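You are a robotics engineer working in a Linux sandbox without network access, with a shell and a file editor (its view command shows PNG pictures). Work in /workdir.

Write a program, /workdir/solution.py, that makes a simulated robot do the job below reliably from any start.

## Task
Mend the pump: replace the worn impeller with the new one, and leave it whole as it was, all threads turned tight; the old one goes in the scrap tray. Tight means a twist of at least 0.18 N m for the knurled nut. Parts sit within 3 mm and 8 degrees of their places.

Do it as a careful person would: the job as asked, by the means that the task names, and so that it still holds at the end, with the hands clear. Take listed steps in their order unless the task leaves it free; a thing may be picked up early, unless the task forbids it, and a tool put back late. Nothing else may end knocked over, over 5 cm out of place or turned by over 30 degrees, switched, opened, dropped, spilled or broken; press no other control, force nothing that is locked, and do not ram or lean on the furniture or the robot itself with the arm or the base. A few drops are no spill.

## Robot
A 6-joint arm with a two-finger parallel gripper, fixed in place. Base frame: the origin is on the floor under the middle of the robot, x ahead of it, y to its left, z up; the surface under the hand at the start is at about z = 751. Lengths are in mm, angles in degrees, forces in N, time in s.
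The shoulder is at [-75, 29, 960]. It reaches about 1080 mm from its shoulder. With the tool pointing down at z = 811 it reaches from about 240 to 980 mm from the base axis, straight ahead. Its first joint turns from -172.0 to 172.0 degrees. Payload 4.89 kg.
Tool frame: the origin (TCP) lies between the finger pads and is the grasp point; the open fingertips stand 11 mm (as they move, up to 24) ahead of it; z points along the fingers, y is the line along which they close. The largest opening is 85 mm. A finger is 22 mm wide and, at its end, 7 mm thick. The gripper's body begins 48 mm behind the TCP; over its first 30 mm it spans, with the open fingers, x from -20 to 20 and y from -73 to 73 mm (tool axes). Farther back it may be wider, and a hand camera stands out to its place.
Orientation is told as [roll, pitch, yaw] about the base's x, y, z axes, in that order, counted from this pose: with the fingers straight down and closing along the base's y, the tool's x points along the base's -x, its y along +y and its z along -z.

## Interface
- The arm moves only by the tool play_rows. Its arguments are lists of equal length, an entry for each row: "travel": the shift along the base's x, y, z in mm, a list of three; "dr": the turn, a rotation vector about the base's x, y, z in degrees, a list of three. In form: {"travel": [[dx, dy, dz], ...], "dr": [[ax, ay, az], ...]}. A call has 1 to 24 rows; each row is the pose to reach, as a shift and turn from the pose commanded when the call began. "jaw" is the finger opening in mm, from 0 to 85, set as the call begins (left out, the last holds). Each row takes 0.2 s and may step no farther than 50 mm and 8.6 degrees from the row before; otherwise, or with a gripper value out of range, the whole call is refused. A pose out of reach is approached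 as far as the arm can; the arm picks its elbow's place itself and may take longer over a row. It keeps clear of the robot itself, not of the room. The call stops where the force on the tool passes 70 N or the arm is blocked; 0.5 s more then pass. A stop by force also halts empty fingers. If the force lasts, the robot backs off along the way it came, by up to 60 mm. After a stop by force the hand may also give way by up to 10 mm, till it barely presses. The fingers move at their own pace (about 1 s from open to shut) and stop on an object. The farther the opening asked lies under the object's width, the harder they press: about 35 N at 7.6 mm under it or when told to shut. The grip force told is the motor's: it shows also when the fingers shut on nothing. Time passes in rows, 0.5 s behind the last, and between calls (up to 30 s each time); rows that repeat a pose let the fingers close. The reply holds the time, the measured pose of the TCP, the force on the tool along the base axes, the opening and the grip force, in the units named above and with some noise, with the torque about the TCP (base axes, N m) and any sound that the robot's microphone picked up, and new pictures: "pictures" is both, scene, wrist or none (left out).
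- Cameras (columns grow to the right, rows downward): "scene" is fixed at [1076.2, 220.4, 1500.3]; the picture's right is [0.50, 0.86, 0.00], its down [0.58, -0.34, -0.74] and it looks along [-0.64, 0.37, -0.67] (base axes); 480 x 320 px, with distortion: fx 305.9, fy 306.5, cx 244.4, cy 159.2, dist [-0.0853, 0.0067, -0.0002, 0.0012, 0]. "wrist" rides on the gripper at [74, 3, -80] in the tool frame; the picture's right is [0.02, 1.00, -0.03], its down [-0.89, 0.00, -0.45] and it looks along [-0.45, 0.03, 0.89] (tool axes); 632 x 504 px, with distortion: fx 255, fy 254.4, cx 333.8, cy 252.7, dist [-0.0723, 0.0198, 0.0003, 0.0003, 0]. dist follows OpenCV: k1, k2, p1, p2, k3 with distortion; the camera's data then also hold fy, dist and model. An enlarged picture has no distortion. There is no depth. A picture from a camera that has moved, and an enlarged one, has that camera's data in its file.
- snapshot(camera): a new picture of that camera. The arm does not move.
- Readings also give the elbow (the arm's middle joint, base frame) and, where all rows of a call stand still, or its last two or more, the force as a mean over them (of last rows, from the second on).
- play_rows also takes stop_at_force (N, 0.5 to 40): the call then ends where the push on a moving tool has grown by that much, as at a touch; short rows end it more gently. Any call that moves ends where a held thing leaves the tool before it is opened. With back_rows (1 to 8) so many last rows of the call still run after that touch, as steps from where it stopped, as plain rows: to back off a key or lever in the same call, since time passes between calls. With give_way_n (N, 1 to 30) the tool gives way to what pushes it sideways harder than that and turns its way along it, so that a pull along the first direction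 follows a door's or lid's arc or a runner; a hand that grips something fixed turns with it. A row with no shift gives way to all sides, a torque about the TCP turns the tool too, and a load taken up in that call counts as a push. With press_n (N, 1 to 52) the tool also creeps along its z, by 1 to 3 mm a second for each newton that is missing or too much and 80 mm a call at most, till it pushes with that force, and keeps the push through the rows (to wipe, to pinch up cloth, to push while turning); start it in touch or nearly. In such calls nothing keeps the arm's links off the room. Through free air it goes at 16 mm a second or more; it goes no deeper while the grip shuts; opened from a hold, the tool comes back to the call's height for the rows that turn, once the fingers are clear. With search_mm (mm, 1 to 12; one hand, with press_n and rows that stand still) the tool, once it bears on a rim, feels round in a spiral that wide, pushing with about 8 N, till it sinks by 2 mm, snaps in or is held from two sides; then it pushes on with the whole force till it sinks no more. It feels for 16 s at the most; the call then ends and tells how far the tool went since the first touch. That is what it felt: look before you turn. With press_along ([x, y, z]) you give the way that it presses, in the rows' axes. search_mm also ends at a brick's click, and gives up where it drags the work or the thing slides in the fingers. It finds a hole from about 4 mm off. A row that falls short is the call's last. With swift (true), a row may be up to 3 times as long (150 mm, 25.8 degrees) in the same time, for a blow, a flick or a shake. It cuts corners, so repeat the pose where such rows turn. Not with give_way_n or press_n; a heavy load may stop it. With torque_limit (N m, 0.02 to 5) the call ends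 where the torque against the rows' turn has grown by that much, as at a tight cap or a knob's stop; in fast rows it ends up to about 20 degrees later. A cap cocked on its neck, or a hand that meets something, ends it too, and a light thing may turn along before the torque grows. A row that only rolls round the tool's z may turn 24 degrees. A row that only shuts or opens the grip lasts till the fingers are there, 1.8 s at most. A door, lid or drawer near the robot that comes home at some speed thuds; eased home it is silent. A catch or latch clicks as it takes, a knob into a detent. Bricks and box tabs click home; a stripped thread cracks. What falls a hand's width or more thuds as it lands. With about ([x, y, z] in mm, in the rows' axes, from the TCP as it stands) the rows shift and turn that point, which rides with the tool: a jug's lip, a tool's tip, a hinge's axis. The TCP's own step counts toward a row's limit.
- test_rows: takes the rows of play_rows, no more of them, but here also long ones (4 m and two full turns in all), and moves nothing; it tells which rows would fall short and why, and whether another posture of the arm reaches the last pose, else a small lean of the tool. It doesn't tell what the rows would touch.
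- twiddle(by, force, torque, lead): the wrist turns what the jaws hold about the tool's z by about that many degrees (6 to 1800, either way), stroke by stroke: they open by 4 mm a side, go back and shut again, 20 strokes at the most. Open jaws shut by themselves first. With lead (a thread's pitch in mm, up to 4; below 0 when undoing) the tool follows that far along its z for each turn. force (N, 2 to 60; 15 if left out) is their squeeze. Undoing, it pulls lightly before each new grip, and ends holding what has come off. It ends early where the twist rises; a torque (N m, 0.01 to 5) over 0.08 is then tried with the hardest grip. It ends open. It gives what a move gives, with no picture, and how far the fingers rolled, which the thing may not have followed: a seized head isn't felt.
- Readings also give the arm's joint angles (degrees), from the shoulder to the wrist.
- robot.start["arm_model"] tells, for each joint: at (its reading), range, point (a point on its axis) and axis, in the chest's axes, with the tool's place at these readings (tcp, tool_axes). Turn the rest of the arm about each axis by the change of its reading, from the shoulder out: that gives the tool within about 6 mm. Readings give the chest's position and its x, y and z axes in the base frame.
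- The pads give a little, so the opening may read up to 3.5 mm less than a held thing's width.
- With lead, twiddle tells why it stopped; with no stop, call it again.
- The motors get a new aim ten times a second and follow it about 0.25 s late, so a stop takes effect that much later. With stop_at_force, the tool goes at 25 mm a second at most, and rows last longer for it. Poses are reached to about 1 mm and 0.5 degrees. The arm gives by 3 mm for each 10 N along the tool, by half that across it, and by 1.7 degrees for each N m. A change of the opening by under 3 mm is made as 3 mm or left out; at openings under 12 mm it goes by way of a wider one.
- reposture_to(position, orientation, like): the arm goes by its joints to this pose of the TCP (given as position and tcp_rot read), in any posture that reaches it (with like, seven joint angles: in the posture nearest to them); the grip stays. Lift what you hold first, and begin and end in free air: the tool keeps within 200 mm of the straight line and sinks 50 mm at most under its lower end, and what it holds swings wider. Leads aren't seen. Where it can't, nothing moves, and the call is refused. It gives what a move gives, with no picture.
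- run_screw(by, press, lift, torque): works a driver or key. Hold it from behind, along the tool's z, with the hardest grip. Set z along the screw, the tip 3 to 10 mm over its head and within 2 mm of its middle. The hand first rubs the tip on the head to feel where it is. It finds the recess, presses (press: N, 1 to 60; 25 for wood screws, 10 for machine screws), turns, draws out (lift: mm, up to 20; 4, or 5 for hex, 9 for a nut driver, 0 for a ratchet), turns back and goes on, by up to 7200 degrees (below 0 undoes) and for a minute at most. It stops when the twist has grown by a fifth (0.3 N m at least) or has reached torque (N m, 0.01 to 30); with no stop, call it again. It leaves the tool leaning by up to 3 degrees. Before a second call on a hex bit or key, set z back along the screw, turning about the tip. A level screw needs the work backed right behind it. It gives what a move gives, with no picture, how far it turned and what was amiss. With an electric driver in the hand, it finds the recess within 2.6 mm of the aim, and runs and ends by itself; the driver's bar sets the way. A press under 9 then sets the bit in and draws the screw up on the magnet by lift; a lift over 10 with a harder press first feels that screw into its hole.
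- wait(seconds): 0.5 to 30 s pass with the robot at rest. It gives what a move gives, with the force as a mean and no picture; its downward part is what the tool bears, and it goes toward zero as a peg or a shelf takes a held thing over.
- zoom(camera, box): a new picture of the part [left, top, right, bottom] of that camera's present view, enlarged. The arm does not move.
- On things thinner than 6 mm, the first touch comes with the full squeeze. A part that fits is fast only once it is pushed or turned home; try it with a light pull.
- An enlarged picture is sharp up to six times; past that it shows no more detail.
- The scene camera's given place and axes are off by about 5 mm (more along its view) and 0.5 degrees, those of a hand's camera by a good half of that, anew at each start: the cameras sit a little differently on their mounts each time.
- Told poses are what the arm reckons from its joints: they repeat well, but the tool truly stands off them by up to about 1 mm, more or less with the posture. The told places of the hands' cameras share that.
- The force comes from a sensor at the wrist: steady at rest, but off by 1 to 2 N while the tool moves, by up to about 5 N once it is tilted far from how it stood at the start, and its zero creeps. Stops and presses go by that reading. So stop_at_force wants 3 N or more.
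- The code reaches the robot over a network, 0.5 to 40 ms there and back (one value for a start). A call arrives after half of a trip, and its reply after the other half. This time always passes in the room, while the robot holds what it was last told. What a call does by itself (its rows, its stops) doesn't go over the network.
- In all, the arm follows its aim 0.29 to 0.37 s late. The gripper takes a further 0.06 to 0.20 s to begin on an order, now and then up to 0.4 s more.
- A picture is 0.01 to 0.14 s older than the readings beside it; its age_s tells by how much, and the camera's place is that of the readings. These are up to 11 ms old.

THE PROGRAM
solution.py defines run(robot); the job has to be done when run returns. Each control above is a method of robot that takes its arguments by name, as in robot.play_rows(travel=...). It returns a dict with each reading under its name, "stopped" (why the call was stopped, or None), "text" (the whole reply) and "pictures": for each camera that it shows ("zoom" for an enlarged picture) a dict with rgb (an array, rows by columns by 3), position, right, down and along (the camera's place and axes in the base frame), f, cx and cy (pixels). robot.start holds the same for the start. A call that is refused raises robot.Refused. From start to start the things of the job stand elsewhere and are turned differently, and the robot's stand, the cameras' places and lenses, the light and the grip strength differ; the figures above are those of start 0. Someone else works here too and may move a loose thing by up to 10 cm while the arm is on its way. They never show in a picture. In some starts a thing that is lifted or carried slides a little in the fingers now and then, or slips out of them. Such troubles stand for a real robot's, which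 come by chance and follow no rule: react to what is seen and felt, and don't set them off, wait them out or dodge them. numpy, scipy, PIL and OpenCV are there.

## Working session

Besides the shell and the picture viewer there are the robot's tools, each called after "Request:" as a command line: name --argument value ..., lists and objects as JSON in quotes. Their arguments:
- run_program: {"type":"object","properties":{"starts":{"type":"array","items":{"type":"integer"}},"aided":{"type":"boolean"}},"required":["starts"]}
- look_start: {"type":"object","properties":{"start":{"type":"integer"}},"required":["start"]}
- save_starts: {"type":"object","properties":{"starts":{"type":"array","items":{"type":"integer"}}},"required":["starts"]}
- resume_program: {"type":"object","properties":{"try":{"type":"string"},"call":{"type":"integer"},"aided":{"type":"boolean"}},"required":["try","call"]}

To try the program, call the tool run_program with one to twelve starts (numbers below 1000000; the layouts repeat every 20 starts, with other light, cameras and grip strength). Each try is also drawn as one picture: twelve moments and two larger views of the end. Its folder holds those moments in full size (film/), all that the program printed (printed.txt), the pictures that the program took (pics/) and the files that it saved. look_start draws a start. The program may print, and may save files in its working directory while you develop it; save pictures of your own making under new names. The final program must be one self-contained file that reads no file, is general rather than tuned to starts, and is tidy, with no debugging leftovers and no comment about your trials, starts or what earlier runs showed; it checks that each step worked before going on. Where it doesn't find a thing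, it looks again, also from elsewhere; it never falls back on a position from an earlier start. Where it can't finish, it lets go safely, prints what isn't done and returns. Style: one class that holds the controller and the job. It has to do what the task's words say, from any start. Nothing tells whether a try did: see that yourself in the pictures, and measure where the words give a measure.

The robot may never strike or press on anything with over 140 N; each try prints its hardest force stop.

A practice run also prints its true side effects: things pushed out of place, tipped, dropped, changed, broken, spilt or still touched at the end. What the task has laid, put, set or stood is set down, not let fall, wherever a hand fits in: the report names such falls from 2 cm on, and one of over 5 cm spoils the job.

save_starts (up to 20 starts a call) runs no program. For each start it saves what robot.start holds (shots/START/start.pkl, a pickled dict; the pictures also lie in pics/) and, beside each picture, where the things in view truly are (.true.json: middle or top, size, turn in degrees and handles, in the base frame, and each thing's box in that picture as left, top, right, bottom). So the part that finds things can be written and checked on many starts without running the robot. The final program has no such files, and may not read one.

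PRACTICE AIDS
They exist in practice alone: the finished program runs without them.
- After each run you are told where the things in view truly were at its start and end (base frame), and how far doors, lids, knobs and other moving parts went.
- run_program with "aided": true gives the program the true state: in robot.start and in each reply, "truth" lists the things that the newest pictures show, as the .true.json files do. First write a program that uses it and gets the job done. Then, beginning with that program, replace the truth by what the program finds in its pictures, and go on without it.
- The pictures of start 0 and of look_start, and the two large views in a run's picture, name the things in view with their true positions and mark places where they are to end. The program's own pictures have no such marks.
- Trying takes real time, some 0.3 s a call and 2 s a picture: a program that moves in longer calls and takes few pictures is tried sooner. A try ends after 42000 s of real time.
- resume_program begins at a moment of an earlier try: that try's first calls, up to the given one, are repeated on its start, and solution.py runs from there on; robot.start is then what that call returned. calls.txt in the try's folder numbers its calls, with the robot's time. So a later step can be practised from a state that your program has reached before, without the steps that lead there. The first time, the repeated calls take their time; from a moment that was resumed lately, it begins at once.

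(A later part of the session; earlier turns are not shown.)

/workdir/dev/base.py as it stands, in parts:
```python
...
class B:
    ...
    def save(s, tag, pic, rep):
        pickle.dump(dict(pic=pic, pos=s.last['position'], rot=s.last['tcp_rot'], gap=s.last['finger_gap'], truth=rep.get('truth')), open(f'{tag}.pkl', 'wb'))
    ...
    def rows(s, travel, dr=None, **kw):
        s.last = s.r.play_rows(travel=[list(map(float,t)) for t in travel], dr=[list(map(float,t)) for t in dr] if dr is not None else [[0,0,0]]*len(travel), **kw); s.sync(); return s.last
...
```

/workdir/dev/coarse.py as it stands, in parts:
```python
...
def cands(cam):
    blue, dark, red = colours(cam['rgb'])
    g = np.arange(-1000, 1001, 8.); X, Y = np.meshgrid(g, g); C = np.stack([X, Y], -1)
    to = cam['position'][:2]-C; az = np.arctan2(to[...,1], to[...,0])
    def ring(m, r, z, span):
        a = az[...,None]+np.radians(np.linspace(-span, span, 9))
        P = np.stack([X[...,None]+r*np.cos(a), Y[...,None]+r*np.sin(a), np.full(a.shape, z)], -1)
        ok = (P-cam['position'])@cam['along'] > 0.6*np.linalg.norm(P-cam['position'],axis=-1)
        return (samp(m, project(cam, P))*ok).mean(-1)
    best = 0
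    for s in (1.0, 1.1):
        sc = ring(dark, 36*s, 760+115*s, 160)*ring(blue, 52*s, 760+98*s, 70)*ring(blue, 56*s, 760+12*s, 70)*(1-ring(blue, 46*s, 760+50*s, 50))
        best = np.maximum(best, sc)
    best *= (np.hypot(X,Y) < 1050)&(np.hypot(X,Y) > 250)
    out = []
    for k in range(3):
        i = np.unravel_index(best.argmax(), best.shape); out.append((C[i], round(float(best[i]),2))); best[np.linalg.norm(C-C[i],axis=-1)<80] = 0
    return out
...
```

```bash
cd /workdir; cat > src/10_geometry.py <<'EOF'
# ---------------------------------------------------------------- poses (4 x 4, mm and degrees)

UP = np.array([0.0, 0.0, 1.0])
FINGERS_DOWN = np.diag([-1.0, 1.0, -1.0])


def frame(rotation=np.eye(3), position=(0, 0, 0)):
    pose = np.eye(4)
    pose[:3, :3], pose[:3, 3] = rotation, position
    return pose


def rotation(vector):
    return Rotation.from_rotvec(vector, degrees=True).as_matrix()


def rotation_vector(matrix):
    return Rotation.from_matrix(matrix).as_rotvec(degrees=True)


def upright(position, yaw=0.0):
    return frame(rotation(yaw * UP), position)


def pointing_down(position, yaw):
    return frame(rotation(yaw * UP) @ FINGERS_DOWN, position)


def shifted(pose, shift):
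    return frame(pose[:3, :3], pose[:3, 3] + shift)


def nudged(pose, step):
    """The pose shifted by step[:3] and turned about its own origin by step[3:6]."""
    return frame(rotation(step[3:6]) @ pose[:3, :3], pose[:3, 3] + step[:3])


def apply(pose, points):
    return np.asarray(points) @ pose[:3, :3].T + pose[:3, 3]


def unit(vectors):
    return vectors / np.maximum(np.linalg.norm(vectors, axis=-1, keepdims=True), 1e-9)


def heading(yaw):
    yaw = np.radians(yaw)
    return np.stack([np.cos(yaw), np.sin(yaw), np.zeros_like(yaw)], -1)


def bearing(vector):
    return float(np.degrees(np.arctan2(vector[1], vector[0])))


def wrapped(angle, period=360.0):
    return (angle + period / 2) % period - period / 2


def tilt_of(pose):
    return float(np.degrees(np.arccos(np.clip(pose[2, 2], -1, 1))))


def level_distance(a, b):
    return np.linalg.norm(np.asarray(a)[..., :2] - np.asarray(b)[..., :2], axis=-1)


def disc_grid(centre, radius, step):
    """Points of a level grid that lie within the radius of the centre."""
    ticks = np.arange(-(radius // step), radius // step + 1) * step
    x, y = np.meshgrid(ticks, ticks)
    inside = np.hypot(x, y) <= radius
    return centre + np.stack([x[inside], y[inside], np.zeros(inside.sum())], -1)


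EOF
cat > src/30_vision.py <<'EOF'
# ---------------------------------------------------------------- pictures


def make_view(picture, tool=None, gap=None):
    """A picture freed of distortion, with its camera and the directions of its edges."""
    focal = np.array([picture["f"], picture.get("fy", picture["f"])])
    centre = np.array([picture["cx"], picture["cy"]]) - 0.5
    rgb = np.ascontiguousarray(picture["rgb"], dtype=np.float32)
    if picture.get("dist") is not None:
        lens = np.array([[focal[0], 0, centre[0]], [0, focal[1], centre[1]], [0, 0, 1]])
        maps = cv2.initUndistortRectifyMap(lens, np.asarray(picture["dist"], float), None, lens,
                                           rgb.shape[1::-1], cv2.CV_32FC1)
        rgb = cv2.remap(rgb, *maps, cv2.INTER_LINEAR, borderMode=cv2.BORDER_REPLICATE)
    axes = Rotation.from_matrix(np.column_stack([picture[k] for k in ("right", "down", "along")]))
    smooth = np.log(cv2.GaussianBlur(rgb, (0, 0), 0.9) + 40)
    dx, dy = (cv2.Scharr(smooth, -1, *order, scale=1 / 32) for order in ((1, 0), (0, 1)))
    xx, yy, xy = (dx * dx).mean(-1), (dy * dy).mean(-1), (dx * dy).mean(-1)
    return SimpleNamespace(rgb=rgb, camera=frame(axes.as_matrix(), picture["position"]), focal=focal,
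                           centre=centre, tool=tool, gap=gap, edges=np.dstack([xx - yy, 2 * xy, xx + yy]),
                           grain=float(6 * np.percentile(xx + yy, 35) + 2e-5))


def project(view, points):
    local = (np.asarray(points) - view.camera[:3, 3]) @ view.camera[:3, :3]
    return local[..., :2] / np.maximum(local[..., 2:], 1.0) * view.focal + view.centre


def pixels_per_mm(view, point):
    return view.focal[0] / max((point - view.camera[:3, 3]) @ view.camera[:3, 2], 1.0)


def in_picture(view, pixels, margin=2):
    return np.all((pixels > margin) & (pixels < np.array(view.rgb.shape[1::-1]) - 1 - margin), axis=-1)


def sample(image, columns, rows):
    """Values of an image at a 2-D array of places; zero outside it."""
    return cv2.remap(image, columns.astype(np.float32), rows.astype(np.float32), cv2.INTER_LINEAR)


def crosses_slab(start, step, low, high):
    """The stretch of start + t * step that lies between two bounds."""
    step = np.where(np.abs(step) < 1e-9, 1e-9, step)
    a, b = (low - start) / step, (high - start) / step
    return np.minimum(a, b), np.maximum(a, b)


def behind_solids(points, eye, solids):
    """Which points an upright cylinder (x, y, radius, bottom, top) hides from the eye."""
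    hidden = np.zeros(len(points), bool)
    step = eye - points
    square = np.maximum((step[:, :2] ** 2).sum(1), 1e-9)
    for x, y, radius, bottom, top in solids:
        offset = points[:, :2] - (x, y)
        nearest = -(offset * step[:, :2]).sum(1) / square
        reach = nearest ** 2 - ((offset ** 2).sum(1) - (radius - 0.3) ** 2) / square
        half = np.sqrt(np.maximum(reach, 0))
        enter, leave = crosses_slab(points[:, 2], step[:, 2], bottom + 0.3, top - 0.3)
        hidden |= np.maximum(np.maximum(enter, nearest - half), 0) < np.minimum(leave, nearest + half)
    return hidden


def behind_hand(view, points):
    """Which points the fingers, their links or the gripper's body hide."""
    hidden = np.zeros(len(points), bool)
    if view.tool is None:
        return hidden
    to_tool = np.linalg.inv(view.tool)
    start = apply(to_tool, points)
    step = apply(to_tool, view.camera[:3, 3]) - start
    half, tip = view.gap / 2, fingertip(view.gap)
    boxes = [((-12, half - 0.3, tip - 40), (12, half + 9, tip + 1)),
             ((-9, half + 5, tip - 45), (9, half + 17, tip - 2)),
             ((-20, half + 2, -70), (20, half + 38, tip - 36)),
             ((-38, 0, -150), (38, 75, -58))]
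    for low, high in boxes:
        for mirror in ((1, 1, 1), (1, -1, 1)):
            enter, leave = crosses_slab(start, step, np.multiply(low, mirror), np.multiply(high, mirror))
            hidden |= np.maximum(enter.max(1), 0) < np.minimum(leave.min(1), 1)
    return hidden


def visible(view, model, pose):
    """Which of the model's edge points the view shows at this pose."""
    eye = apply(np.linalg.inv(pose), view.camera[:3, 3])
    points = apply(pose, model.points)
    return (in_picture(view, project(view, points)) & ~behind_hand(view, points)
            & ~behind_solids(model.points, eye, model.solids))


def edge_directions(view, blur=0.0):
    """Doubled edge directions as vectors of length up to one, spread over blur pixels."""
    field = view.edges / (view.edges[..., 2:] + view.grain)
    if blur > 0.5:
        field = cv2.GaussianBlur(field, (0, 0), blur)
        field = field / (0.75 * field[..., 2:] + 0.25)
    return np.ascontiguousarray(field[..., :2])


def match(view, field, model, attitude, places):
    """How well the picture's edges run along the model's (-1 to 1), for each of many places."""
    eye = (view.camera[:3, 3] - places.mean(0)) @ attitude
    keep = ~behind_solids(model.points, eye, model.solids)
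    to_camera = attitude.T @ view.camera[:3, :3]
    point = (model.points[keep] @ to_camera).T.astype(np.float32)
    tangent = (model.tangents[keep] @ to_camera).T.astype(np.float32)
    origins = ((places - view.camera[:3, 3]) @ view.camera[:3, :3]).astype(np.float32)
    (fx, fy), (cx, cy) = view.focal.tolist(), view.centre.tolist()
    scores = []
    for origin in np.array_split(origins, len(origins) // 2000 + 1):
        depth = np.maximum(origin[:, 2:] + point[2], 1)
        u, v = (origin[:, :1] + point[0]) / depth, (origin[:, 1:2] + point[1]) / depth
        du, dv = tangent[0] - u * tangent[2], tangent[1] - v * tangent[2]
        seen = sample(field, u * fx + cx, v * fy + cy)
        agree = (seen[..., 0] * (dv * dv - du * du) - 2 * seen[..., 1] * du * dv) / (du * du + dv * dv + 1e-9)
        scores.append(agree.mean(1))
    return np.concatenate(scores)


def trace_edges(view, model, pose, reach):
    """For each visible model point the nearest strong edge across it, within about reach mm.

    Returns the points' indices, the edges' pixels, their normals and their weights (0 to 1).
    """
    index = np.flatnonzero(visible(view, model, pose))
    if not len(index):
        return index, np.zeros((0, 2)), np.zeros((0, 2)), np.zeros(0)
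    pixels = project(view, apply(pose, model.points[index]))
    along = unit(project(view, apply(pose, model.points[index] + 0.1 * model.tangents[index])) - pixels)
    nx, ny = along[:, 1:], -along[:, :1]
    width = float(np.clip(reach * pixels_per_mm(view, pose[:3, 3]), 1.0, 40.0))
    steps = np.arange(-np.ceil(4 * width) - 1, np.ceil(4 * width) + 2) / 2
    seen = sample(view.edges, pixels[:, :1] + nx * steps, pixels[:, 1:] + ny * steps)
    across = np.maximum(seen[..., 0] * (nx * nx - ny * ny) + 2 * seen[..., 1] * nx * ny, 0)
    strength = cv2.GaussianBlur(np.sqrt(across), (5, 1), 1.0)
    before, here, after = strength[:, :-2], strength[:, 1:-1], strength[:, 2:]
    clear = (across / (seen[..., 2] + view.grain))[:, 1:-1] ** 2
    merit = ((here >= before) & (here > after)) * clear * np.exp(-0.5 * (steps[1:-1] / width) ** 2)
    best = np.arange(len(index)), (merit * here ** 0.3).argmax(1)
    bend = np.minimum(before[best] - 2 * here[best] + after[best], -1e-9)
    offset = steps[1:-1][best[1]] + np.clip(0.25 * (before[best] - after[best]) / bend, -0.5, 0.5)
    normals = np.hstack([nx, ny])
    return index, pixels + normals * offset[:, None], normals, merit[best]


def fit_edges(arrange, spread, reaches=(2.0, 1.2, 0.7, 0.4, 0.4)):
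    """Finds the parameters x for which the (view, model, pose) triples of arrange(x) lie on edges.

    spread is how far each parameter may be expected from zero. Returns x and the share of the
    visible model that is borne out, for each triple.
    """
    spread = np.asarray(spread, float)
    x = np.zeros(len(spread))

    def misses(values, traces):
        return np.concatenate([
            ((project(view, apply(pose, model.points[index])) - edges) * normals).sum(1)
            / pixels_per_mm(view, pose[:3, 3])
            for (view, model, pose), (index, edges, normals, _) in zip(arrange(values), traces)])

    for reach in reaches:
        traces = [trace_edges(*triple, reach) for triple in arrange(x)]
        weights = np.concatenate([trace[3] for trace in traces])
        miss = misses(x, traces)
        slopes = np.column_stack([(misses(x + 1e-3 * step, traces) - miss) / 1e-3 for step in np.diag(spread)])
        change = np.zeros(len(x))
        for _ in range(6):
            weighted = slopes.T * weights / (1 + ((miss + slopes @ change) / (0.6 * reach)) ** 2) ** 2 / 0.4 ** 2
            change = -np.linalg.solve(weighted @ slopes + np.eye(len(x)), weighted @ miss + x / spread)
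        x = x + change * spread
    traces = [trace_edges(*triple, reaches[-1]) for triple in arrange(x)]
    return x, [trace[3].sum() / max(len(trace[3]), 0.3 * len(model.points))
               for trace, (_, model, _) in zip(traces, arrange(x))]


def fit_pose(views, model, pose, spread, **options):
    """Refines a pose in one or more views. Returns it and the share of the model borne out."""
    x, shares = fit_edges(lambda step: [(view, model, nudged(pose, step)) for view in views], spread, **options)
    return nudged(pose, x), float(np.mean(shares))


def likely_poses(view, model, attitudes, places, step, count):
    """The best few distinct poses among all attitudes at all places of a grid of this step."""
    field = edge_directions(view, 0.4 * step * pixels_per_mm(view, places.mean(0)))
    scores = np.array([match(view, field, model, attitude, places) for attitude in attitudes])
    best, poses = scores.max(0), []
    while len(poses) < count and best.max() > 0:
        index = best.argmax()
        poses.append(frame(attitudes[scores[:, index].argmax()], places[index]))
        best[np.linalg.norm(places - places[index], axis=1) < 3 * step] = 0
    return poses


EOF
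cat > src/00_head.py <<'EOF'
from types import SimpleNamespace

import cv2
import numpy as np
from scipy.spatial.transform import Rotation

EOF
cat > src/20_models.py <<'EOF'
def fingertip(gap):
    """How far the fingertips stand ahead of the TCP at this opening."""
    return np.sqrt(56.8 ** 2 - (gap / 2 - 5.4) ** 2) - 32.5


def circle(radius, z, count, centre=(0, 0)):
    angles = (np.arange(count) + 0.5) * 360 / count
    return radius * heading(angles) + (centre[0], centre[1], z), heading(angles + 90)


def line(start, end, count):
    start, end = np.asarray(start, float), np.asarray(end, float)
    shares = (np.arange(count)[:, None] + 0.5) / count
    return start + shares * (end - start), np.tile(unit(end - start), (count, 1))


def make_model(curves, solids=(), scale=1.0):
    """Edge points with their tangents, and the upright cylinders that may hide them."""
    points, tangents = (np.concatenate(column) for column in zip(*curves))
    return SimpleNamespace(points=points * scale, tangents=tangents, solids=np.array(solids) * scale)


EOF
cat > dev/lib.py <<'EOF'
import glob, pickle, sys, time
from PIL import Image
for _f in sorted(glob.glob('/workdir/src/*.py')): exec(compile(open(_f).read(), _f, 'exec'))
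np.set_printoptions(precision=2, suppress=True, linewidth=200)
def load(path):
    d = pickle.load(open(path, 'rb'))
    tool = frame(Rotation.from_euler('xyz', d['rot'], degrees=True).as_matrix() @ FINGERS_DOWN, d['pos'])
    v = make_view(d['pic'], tool, d['gap']); v.truth = d.get('truth'); v.name = path
    return v
def tru(v, name): return [t for t in v.truth if t['name'] == name]
def draw(view, items, gain=1.0):
    im = np.clip(255*(view.rgb/255)**(1/gain), 0, 255).astype(np.uint8).copy()
    for model, pose in items:
        vis = visible(view, model, pose)
        for p, ok in zip(project(view, apply(pose, model.points)), vis):
            if np.abs(p).max() < 5000 and ok: cv2.circle(im, tuple(np.round(p*8).astype(int)), 9, (0,255,0), -1, cv2.LINE_AA, 3)
    cv2.putText(im, getattr(view,'name','')[-34:], (3,14), 0, 0.5, (255,255,0), 1)
    return im
def sheet(ims, cols=3, w=632, out='/workdir/pics/m.png'):
    ims = [cv2.resize(i, (w, int(i.shape[0]*w/i.shape[1])), interpolation=cv2.INTER_AREA) for i in ims]; h = max(i.shape[0] for i in ims)
    M = np.zeros((h*((len(ims)+cols-1)//cols), w*cols, 3), np.uint8)
    for k, i in enumerate(ims): M[k//cols*h:k//cols*h+i.shape[0], k%cols*w:k%cols*w+w] = i
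    Image.fromarray(M).save(out)
def corr(view, c):
    m = np.linalg.inv(view.tool) @ view.camera
    return SimpleNamespace(**{**vars(view), 'camera': view.tool @ nudged(m, c)})
def ortho(view, pose, z, half, ppm):
    g = (np.arange(int(2*half*ppm))+0.5)/ppm-half; X, Y = np.meshgrid(g, -g)
    uv = project(view, apply(pose, np.stack([X, Y, np.full(X.shape, z)], -1)))
    return sample(view.rgb, uv[...,0], uv[...,1]).astype(np.uint8)
EOF
cat > dev/geo1.py <<'EOF'
exec(open('dev/lib.py').read())
ST = 60*heading(np.array([90.,210,330]))
def closed(g, s, dz):
    rn, rh, rp, rk, zk, zn = g
    cur = [circle(rp, 0, 72), circle(rk, zk, 40)]; sol = [(0,0,rp,-5,0),(0,0,rk,0,zk)]
    for p, d in zip(ST, dz):
        cur += [circle(rn, zn+d, 36, p), circle(rh, zn+d, 16, p)]; sol += [(p[0],p[1],rn,4,zn+d),(p[0],p[1],11.5,-5,4)]
    return make_model(cur, sol, s)
G0 = np.array([12.6,3.1,50.5,20.5,23.5,16.3]); ims=[]; CAL={}
for s in (0,3,7,8,9,11,12,17):
    V = [load(f'runs/009_start{s}/{n}.pkl') for n in ('overz','calz0','calz1','calz2','calz3')]
    cov = tru(V[0],'intake cover')[0]; N = np.array([t['centre'] for t in tru(V[0],'knurled nut')]); c = N.mean(0); s0 = np.linalg.norm((N-c)[:,:2],axis=1).mean()/60
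    P = upright([c[0],c[1],cov['foot_top_z'][0]+5*s0], cov['yaw'])
    def arr(x):
        m = closed(G0+x[14:20], s0+x[10], x[11:14]+1); p = nudged(P, [x[6],x[7],x[8],0,0,x[9]])
        return [(corr(v, x[:6]), m, p) for v in V]
    t=time.time()
    x, q = fit_edges(arr, [3,3,0.01,.4,.4,.4, 2,2,3,1, .02, 1,1,1, .3,.3,1,1,1,1], (4,3,2,1.2,.7,.4,.4))
    print(s, 'cal', x[:6], 'pose', x[6:10], 's %.3f'%(s0+x[10]), 'nutz', x[11:14]+1+G0[5]+x[19], 'g', G0[:5]+x[14:19], np.array(q), '%.1f'%(time.time()-t), [ (t['yaw']-cov['yaw'])%360 for t in tru(V[0],'knurled nut')], N[:,2]-cov['foot_top_z'][0])
    CAL[s]=x
    if s in (0,11): ims += [draw(v, [(m,p)], 1.4) for v,m,p in arr(x)[2:]]
sheet(ims); pickle.dump(CAL, open('dev/cal.pkl','wb'))
EOF
python3 dev/geo1.py
```

```text
0 cal [ 2.81 -2.4   0.   -0.04 -0.1  -0.14] pose [-0.03 -0.63 -1.72  0.5 ] s 1.002 nutz [16.64 17.7  17.21] g [12.79  3.06 51.12 21.06 23.34] [0.79 0.84 0.64 0.66 0.75] 0.1 [186.0, 73.0, 342.0] [14. 14. 14.]
3 cal [-2.77  0.66  0.    0.14 -0.1  -0.16] pose [0.14 0.44 3.04 0.41] s 1.130 nutz [17.63 17.95 17.73] g [12.81  3.03 51.22 21.08 23.56] [0.75 0.73 0.67 0.61 0.72] 0.1 [103.0, 111.0, 135.0] [16. 16. 16.]
7 cal [ 0.42  1.88  0.    0.04  0.04 -0.1 ] pose [ 0.55 -0.17  2.71  0.39] s 1.134 nutz [17.61 16.38 16.89] g [12.82  3.03 51.14 21.06 23.25] [0.75 0.74 0.67 0.7  0.73] 0.1 [130.0, 0.0, 275.0] [16. 15. 15.]
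8 cal [ 2.16  3.01 -0.   -0.19  0.1   0.33] pose [-0.15  0.52 -5.73  0.08] s 1.091 nutz [17.51 18.28 16.22] g [12.84  3.05 51.14 21.04 23.27] [0.72 0.72 0.72 0.69 0.76] 0.1 [135.0, 14.0, 0.0] [15. 16. 14.]
9 cal [-2.83 -4.46 -0.   -0.2  -0.06 -0.2 ] pose [ 0.65 -0.19 -2.42  0.16] s 1.079 nutz [18.09 16.24 15.96] g [12.8   3.05 51.15 21.04 23.37] [0.72 0.75 0.77 0.66 0.72] 0.1 [298.0, 0.0, 0.0] [16. 14. 14.]
11 cal [-1.56 -2.25 -0.    0.25  0.27 -0.18] pose [-0.63  0.1  -0.8   0.05] s 0.981 nutz [17.9  16.3  17.12] g [12.82  3.07 51.18 20.42 24.62] [0.73 0.77 0.71 0.71 0.77] 0.1 [227.0, 0.0, 338.0] [14. 13. 13.]
12 cal [ 0.34 -0.88 -0.   -0.31 -0.17 -0.5 ] pose [ 1.04  0.16 -1.34  0.06] s 1.023 nutz [16.06 16.14 17.04] g [12.77  3.1  51.1  21.07 23.07] [0.77 0.79 0.7  0.71 0.79] 0.1 [0.0, 0.0, 333.0] [13. 13. 14.]
17 cal [ 1.61 -0.45 -0.    0.28 -0.02 -0.37] pose [-0.06  0.86 -2.67 -0.08] s 1.004 nutz [16.55 16.18 17.59] g [12.83  3.06 51.15 21.1  23.05] [0.74 0.73 0.64 0.65 0.72] 0.1 [146.0, 0.0, 176.0] [13. 13. 14.]
```

View /workdir/pics/m.png

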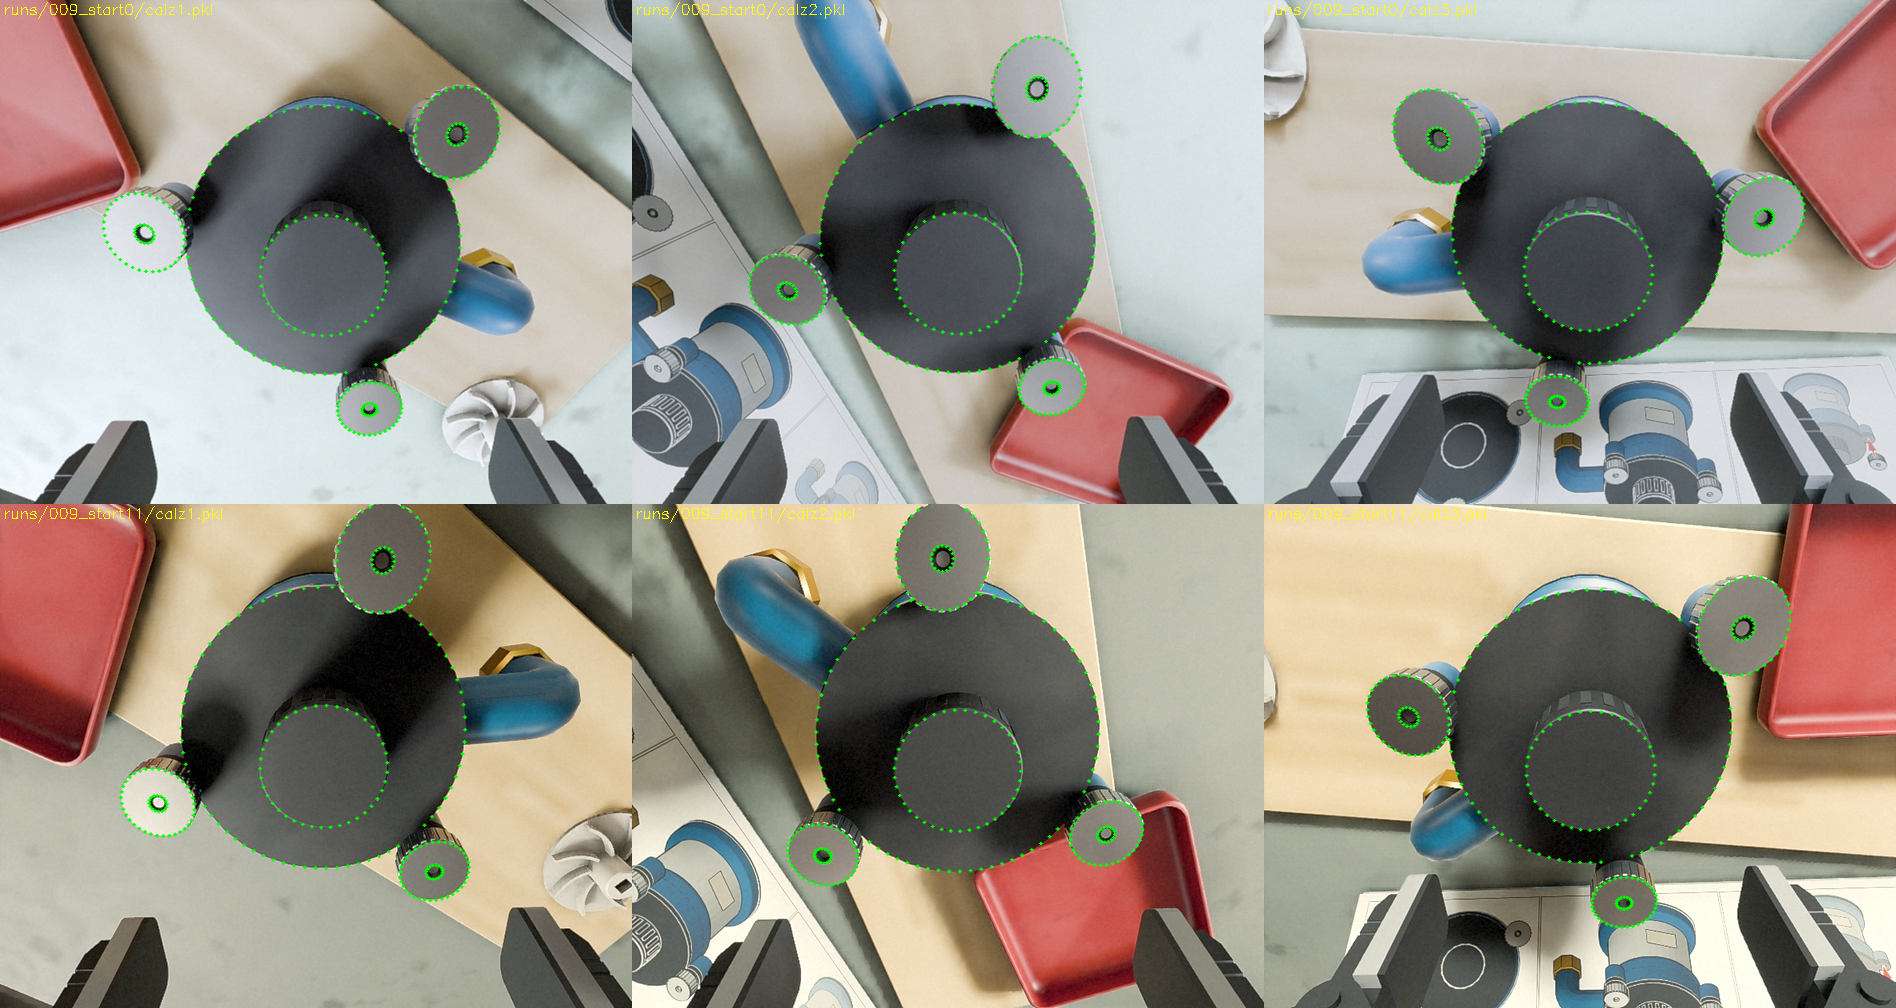

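```bash
cd /workdir; cat > dev/geo2.py <<'EOF'
exec(open('dev/lib.py').read())
CAL = pickle.load(open('dev/cal.pkl','rb')); ims=[]
def cal(s):
    c = CAL[s][:6].copy(); c[2] = CAL[s][8]; return c
def pads(g):
    yi, yo, zt, zb, x0, y0 = g; cur=[]
    for sg in (1,-1):
        cur += [line((x0,y0+sg*yi,zb+2),(x0,y0+sg*yi,zt-2),16), line((x0,y0+sg*yo,zb+2),(x0,y0+sg*yo,zt-2),16), line((x0,y0+sg*(yi+1),zt),(x0,y0+sg*(yo-1),zt),10), line((x0,y0+sg*(yi+1),zb),(x0,y0+sg*(yo-1),zb),10)]
    return make_model(cur)
for s in (0,3,7,8,9,11,12,17):
    v = corr(load(f'runs/009_start{s}/fingers.pkl'), cal(s)); T = v.tool; v.tool=None
    G = np.array([v.gap/2+1.3, v.gap/2+7.4, 24, -13.5, 11, 0])
    x,q = fit_edges(lambda x: [(v, pads(G+x), T)], [1,1,2,2,0.01,1], (1.5,1,.7,.4,.3,.3))
    g = G+x; print(s, v.gap, g[:2]-v.gap/2, g[2:], g[2]-g[3], q)
    if s in (0,3): ims.append(draw(v, [(pads(g),T)]))
def grid(im, half, ppm, d=10):
    for k in np.arange(-(half//d)*d, half, d):
        p=int((k+half)*ppm); c=(255,255,0) if k==0 else (0,255,0)
        for j in np.arange(-(half//d)*d, half, d): cv2.drawMarker(im,(p,int((j+half)*ppm)),c if j==0 else (0,255,0),0,5)
    return im
v = corr(load('runs/009_start0/impz.pkl'), cal(0)); P = upright([770,536,759.7],128)
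ims.append(grid(ortho(v,P,12,45,7),45,7))
ims.append(grid(ortho(v,P,28.6,21,15),21,15,5))
v = corr(load('runs/005_start0/i0z.pkl'), cal(0)); P = upright([578.3,614.6,869],-12.7)
ims.append(grid(ortho(v,P,0,79,4),79,4))
v = corr(load('runs/007_start0/c0z.pkl'), cal(0)); P = upright([578.5,614.6,900.3],-12.7)
ims.append(grid(ortho(v,P,0,79,4),79,4))
sheet(ims)
EOF
python3 dev/geo2.py
```

```text
0 25.6 [1.67 6.79] [ 20.13 -14.04  11.     0.15] 34.176445134424014 [np.float64(0.935567847061887)]
3 26.4 [1.52 6.65] [ 19.53 -14.49  11.    -0.07] 34.02809693262064 [np.float64(0.9601103127287363)]
7 26.0 [1.47 6.56] [ 20.49 -13.53  11.     0.08] 34.01962442931118 [np.float64(0.9427618349663246)]
8 26.0 [1.62 6.73] [ 20.86 -13.19  11.     0.1 ] 34.05207126367739 [np.float64(0.9835531696446668)]
9 25.5 [1.66 6.77] [ 20.21 -13.8   11.     0.12] 34.00601929616601 [np.float64(0.9532900908006232)]
11 25.5 [1.55 6.6 ] [ 19.33 -14.44  11.     0.12] 33.772668498700504 [np.float64(0.9779467643983917)]
12 26.0 [1.59 6.74] [ 21.39 -13.23  11.    -0.11] 34.615115851642045 [np.float64(0.8934479264583268)]
17 26.5 [1.45 6.54] [ 20.   -13.87  11.    -0.11] 33.87163790434895 [np.float64(0.9429295315212746)]
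```

View /workdir/pics/m.png

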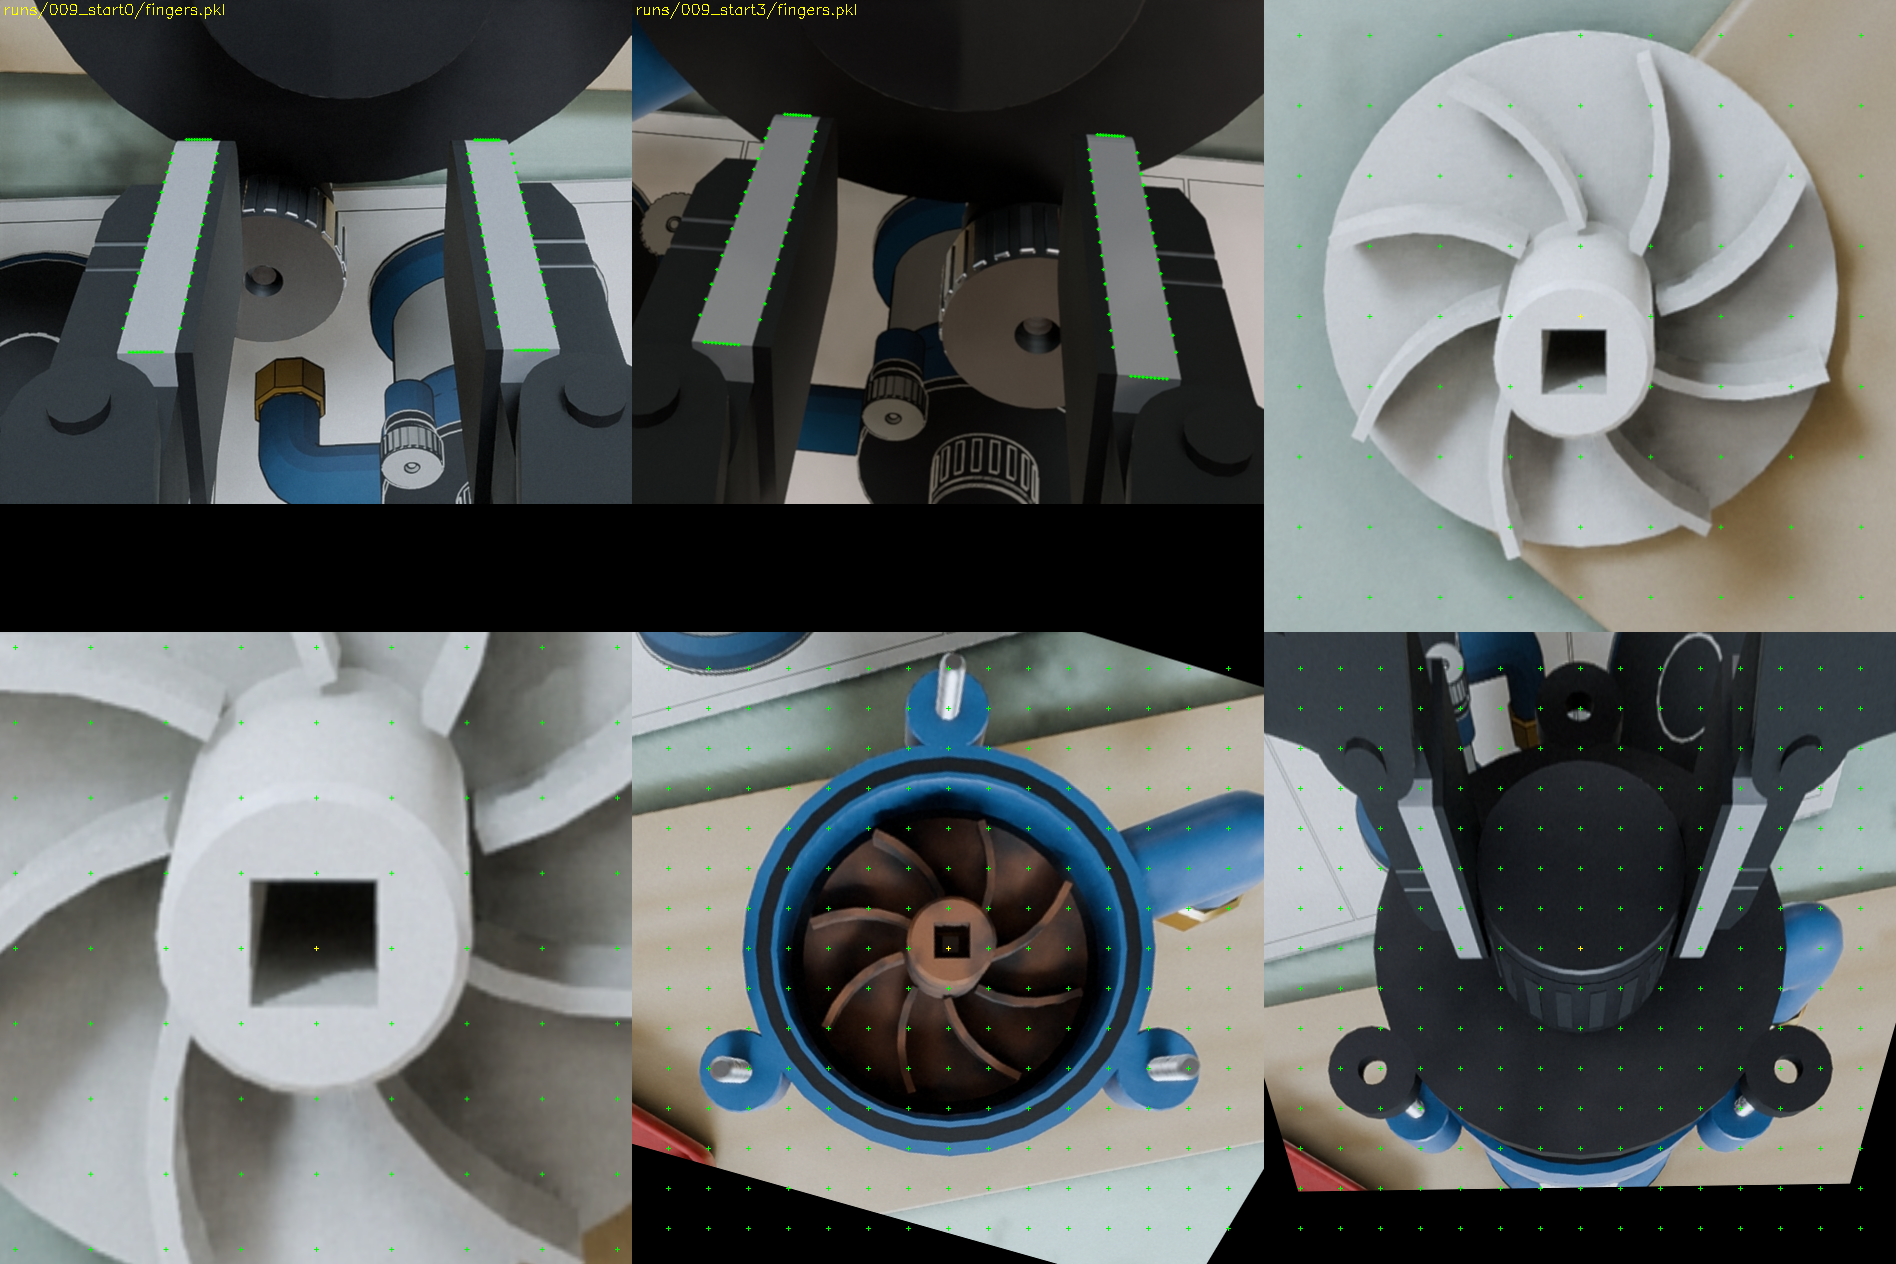

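```bash
cd /workdir; cat >> dev/lib.py <<'EOF'
def cal0(s):
    C = pickle.load(open('/workdir/dev/cal.pkl','rb')); c = C[s][:6].copy(); c[2] = C[s][8]; return c
SC = {0:1.002,3:1.130,7:1.134,8:1.091,9:1.079,11:.981,12:1.023,17:1.004}
EOF
cat > dev/geo3.py <<'EOF'
exec(open('dev/lib.py').read())
ims=[]
def imp(g, s):
    rd, zd, th0, a, b, z0, z1, w, rh, zh, hb = g
    cur=[circle(rd,zd,56), circle(rh,zh,24)]
    for k in range(4): cur.append(line(hb*heading(90.*k)+hb*heading(90.*k-90)+zh*UP, hb*heading(90.*k)+hb*heading(90.*k+90)+zh*UP, 6))
    t=np.linspace(0.1,0.95,9)
    def mid(t,k): return (10.5+26.5*t)[:,None]*heading(th0+a*t+b*t*t+k*360/7)+(z0+z1*t)[:,None]*UP
    for k in range(7):
        p=mid(t,k); d=unit(mid(t+.01,k)-p); n=unit(np.cross(d,UP))
        cur += [(p+n*w/2,d),(p-n*w/2,d)]
    return make_model(cur,[(0,0,10.3,0,zh)],s)
G=np.array([37.7,3,-42.5,30,0,11.5,0,2.6,9.6,28.6,4.15])
items=[]
for s in (0,3,7,8,9,11,12,17):
    V=[corr(load(f'runs/009_start{s}/{n}.pkl'), cal0(s)) for n in ('impz','impfarz')]
    if s==0: V+=[corr(load(f'runs/{n}.pkl'), cal0(s)) for n in ('002_start0/z3','006_start0/n0z')]
    t=tru(V[0],'new impeller')[0]; items.append((V, upright(np.array(t['centre'])-14.3*SC[s]*UP, t['yaw']), SC[s]))
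def arr(x):
    out=[]
    for i,(V,P,s) in enumerate(items):
        d=x[11+4*i:15+4*i]; m=imp(G+x[:11],s); p=nudged(P,[*d[:3],0,0,d[3]]); out+=[(v,m,p) for v in V]
    return out
x,q=fit_edges(arr,[1,1,3,5,5,2,2,.3,.3,.05,.2]+[.5,.5,.5,.3]*8,(2,1.5,1,1,.7,.5,.4,.3,.3))
print(G+x[:11]); print(x[11:].reshape(-1,4).T); print(np.array(q))
ims+=[draw(v,[(m,p)]) for v,m,p in [arr(x)[i] for i in (3,8)]]
# open pump
ST = 60*heading(np.array([90.,210,330]))
def body(g,s):
    r1,r2,r3,r4,rb,zs,rs,zg,zb=g
    cur=[circle(r1,0,60),circle(r2,zg,60),circle(r3,zg,60),circle(r4,0,60)]; sol=[(0,0,r1,-30,0.5)]
    for p in ST: cur+=[circle(rb,zb,24,p),circle(rs,zs,10,p)]; sol+=[(p[0],p[1],3,0,zs),(p[0],p[1],rb,-15,0.5)]
    return make_model(cur,sol[1:],s)
V=[corr(load(f'runs/{n}.pkl'), cal0(0)) for n in ('005_start0/i0z','006_start0/a0z','006_start0/a1z','006_start0/a1','006_start0/a0','006_start0/i0')]
G2=np.array([51.15,48,44.3,42.5,10.4,20.3,2.2,0,0]); P=upright([578.3,614.6,869],-12.7)
arr=lambda x:[(v,body(G2+x[:9],1.002),nudged(P,[*x[9:12],0,0,x[12]])) for v in V]
x,q=fit_edges(arr,[.3,.5,.5,.5,.5,1,.5,.5,.5,1,1,1,1],(1,1,.7,.5,.4,.3,.3)); print(G2+x[:9],x[9:],np.array(q))
ims+=[draw(v,[(m,p)]) for v,m,p in arr(x)[:1]]
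def cover(g,s):
    re,rh,rk,zk=g
    cur=[circle(51.15,5,72),circle(rk,zk,40)]; sol=[(0,0,21.1,0,zk)]
    for p in ST: cur+=[circle(re,5,24,p),circle(rh,5,12,p)]
    return make_model(cur,sol,s)
G3=np.array([10.8,3.8,21,28.3])
for n,z in (('007_start0/c0z',895.3),('005_start0/c0z',869),('005_start0/c1z',869)):
    v=corr(load(f'runs/{n}.pkl'), cal0(0)); P=upright([578.5,614.6,z],-12.7)
    arr=lambda x:[(v,cover(G3+x[:4],1.002),nudged(P,x[4:]))]
    x,q=fit_edges(arr,[.5,.5,.5,.5,1,1,1,1,1,1],(1,1,.7,.5,.4,.3,.3)); print(G3+x[:4],x[4:],q)
    if z>890: ims+=[draw(v,[(m,p)],1.5) for v,m,p in arr(x)]
def nut(g,s):
    return make_model([circle(12.8,16.15,40),circle(3.05,16.15,16),circle(12.8,g[0],40)],[(0,0,12.8,g[0],16.15)],s)
v=corr(load('runs/004_start0/z2.pkl'), cal0(0)); P=upright([622.5,573,909.3],0)
arr=lambda x:[(v,nut(5+x[:1],1.002),nudged(P,x[1:]))]
x,q=fit_edges(arr,[2,1,1,1,3,3,.01],(1.5,1,.7,.5,.4,.3,.3)); print(5+x[0],x[1:],q); ims+=[draw(v,[(m,p)],1.2) for v,m,p in arr(x)]
ims.append(cv2.resize(load('runs/003_start0/s0.pkl').rgb[60:220,70:270].astype(np.uint8),None,fx=3,fy=3,interpolation=cv2.INTER_CUBIC))
sheet(ims)
EOF
python3 dev/geo3.py
```

```text
[ 38.25   2.74 -44.52  29.46   1.31  11.25  -0.28   2.15  10.32  28.61   4.13]
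[[-0.19 -0.33  0.69  0.32  0.61 -0.39  0.98 -0.27]
 [-0.44  0.27 -0.4   0.72 -0.43  0.38  0.13  1.  ]
 [ 0.04  0.25  0.09  0.17 -0.05  0.04  0.46  0.15]
 [-0.    0.03 -0.03  0.14 -0.05 -0.05 -0.04 -0.03]]
[0.44 0.39 0.37 0.36 0.38 0.4  0.4  0.39 0.46 0.44 0.44 0.42 0.47 0.47 0.47 0.38 0.3  0.39]
[51.09 47.84 44.38 42.59  9.84 20.18  1.89 -0.23 -0.07] [-0.   -0.53  0.53  0.27] [0.75 0.79 0.61 0.64 0.7  0.74]
[10.79  3.64 21.   28.47] [-0.04 -0.28  0.15  0.3  -0.06  0.2 ] [np.float64(0.7350580936990889)]
[10.77  3.15 20.99 28.21] [-0.09 -0.46  0.05  0.   -0.07  0.29] [np.float64(0.720058956604107)]
[10.78  3.57 20.98 28.46] [-0.04 -0.67  0.2  -0.09 -0.11  0.21] [np.float64(0.6592170416018985)]
4.560794028952065 [ 0.03 -0.38  0.22  0.55  0.29 -0.  ] [np.float64(0.8424217174932794)]
```

View /workdir/pics/m.png

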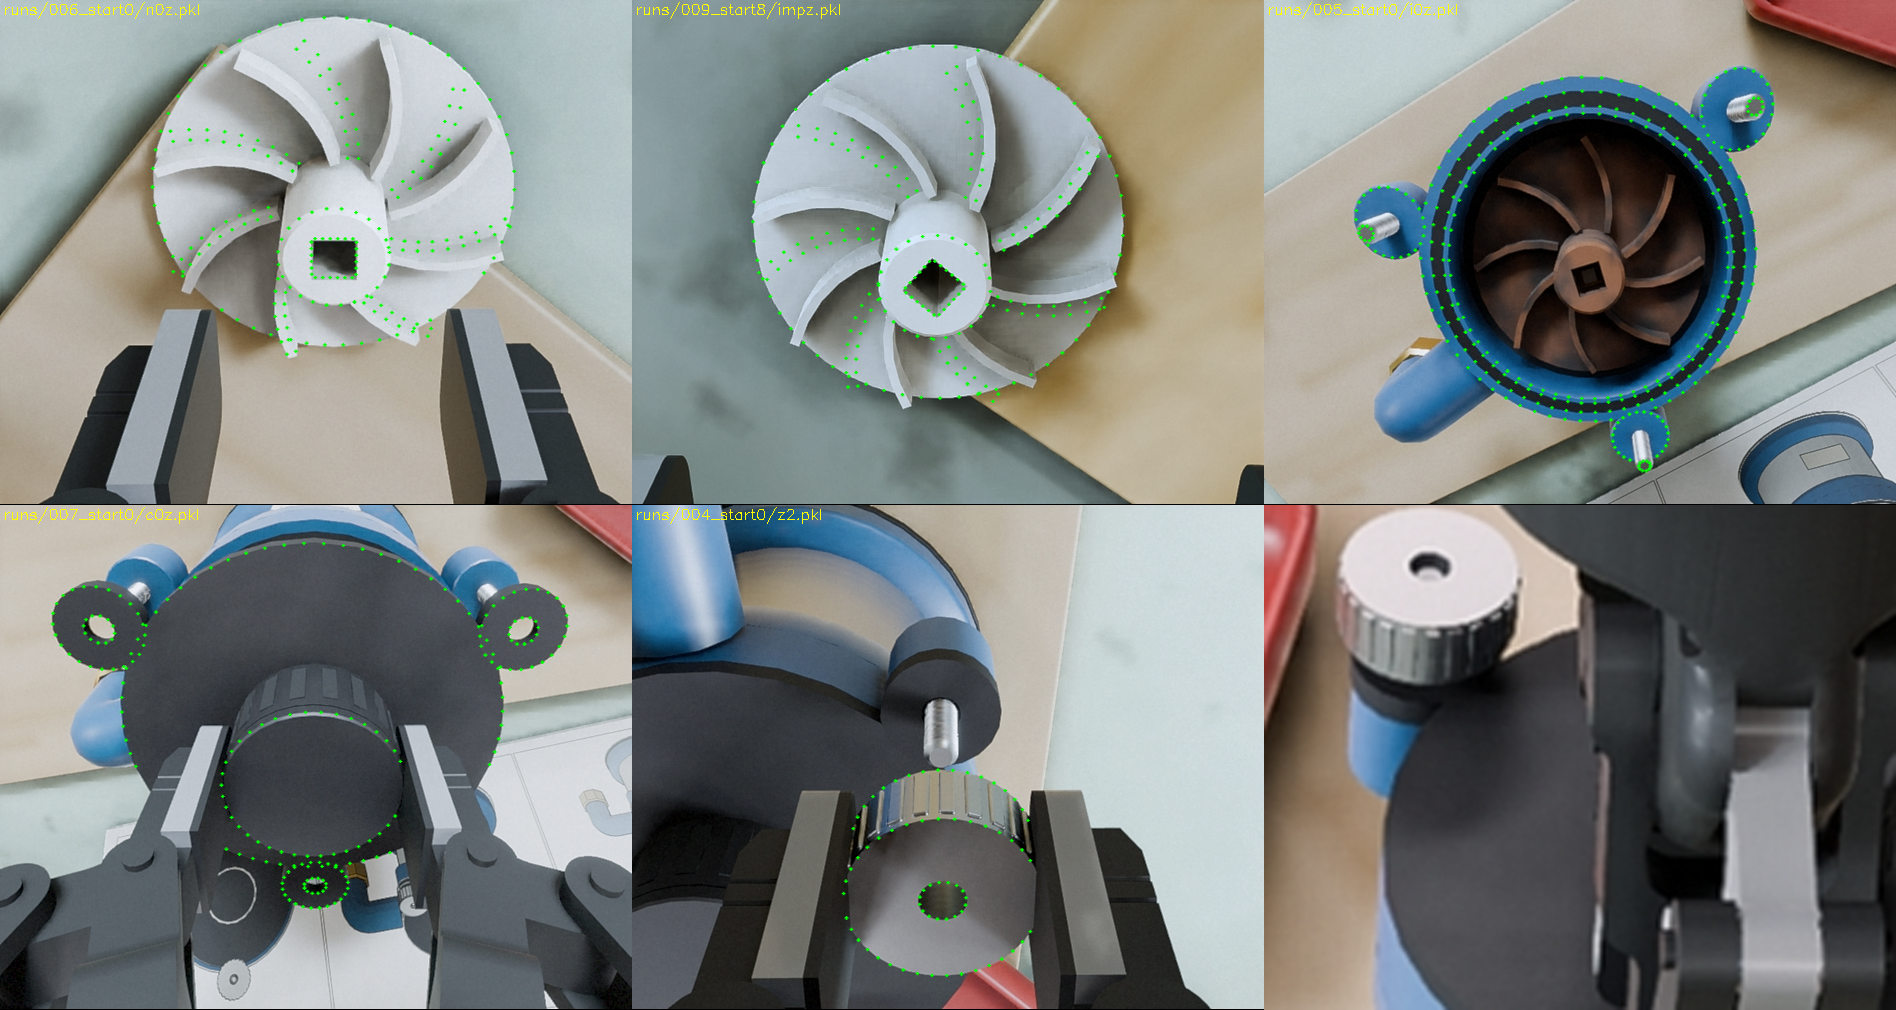

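```bash
cd /workdir; sed -i 's#k\*360/7#k*45#; s#range(7)#range(8)#; s#G=np.array(\[37.7,3,-42.5,30,0,11.5,0,2.6,9.6,28.6,4.15\])#G=np.array([38.2,2.7,-45,30,0,12,0,2.2,10.0,28.6,4.15])#' dev/geo3.py; python3 dev/geo3.py | head -6; python3 -c "
from PIL import Image
Image.open('pics/m.png').crop((0,0,1264,504)).save('pics/m.png')"
```

```text
[ 38.28   2.61 -45.69  31.82  -0.07  10.57  -0.03   2.09  10.32  28.62   4.13]
[[-0.34 -0.35  0.72  0.3   0.47 -0.38  0.95 -0.41]
 [-0.47  0.25 -0.38  0.75 -0.4   0.41  0.14  0.93]
 [ 0.49  0.37  0.09  0.21 -0.13  0.03  0.48  0.28]
 [-0.07  0.12 -0.11  0.17 -0.21  0.22 -0.04 -0.1 ]]
[0.69 0.53 0.63 0.6  0.64 0.7  0.62 0.53 0.75 0.74 0.81 0.56 0.73 0.7  0.78 0.47 0.35 0.72]
```

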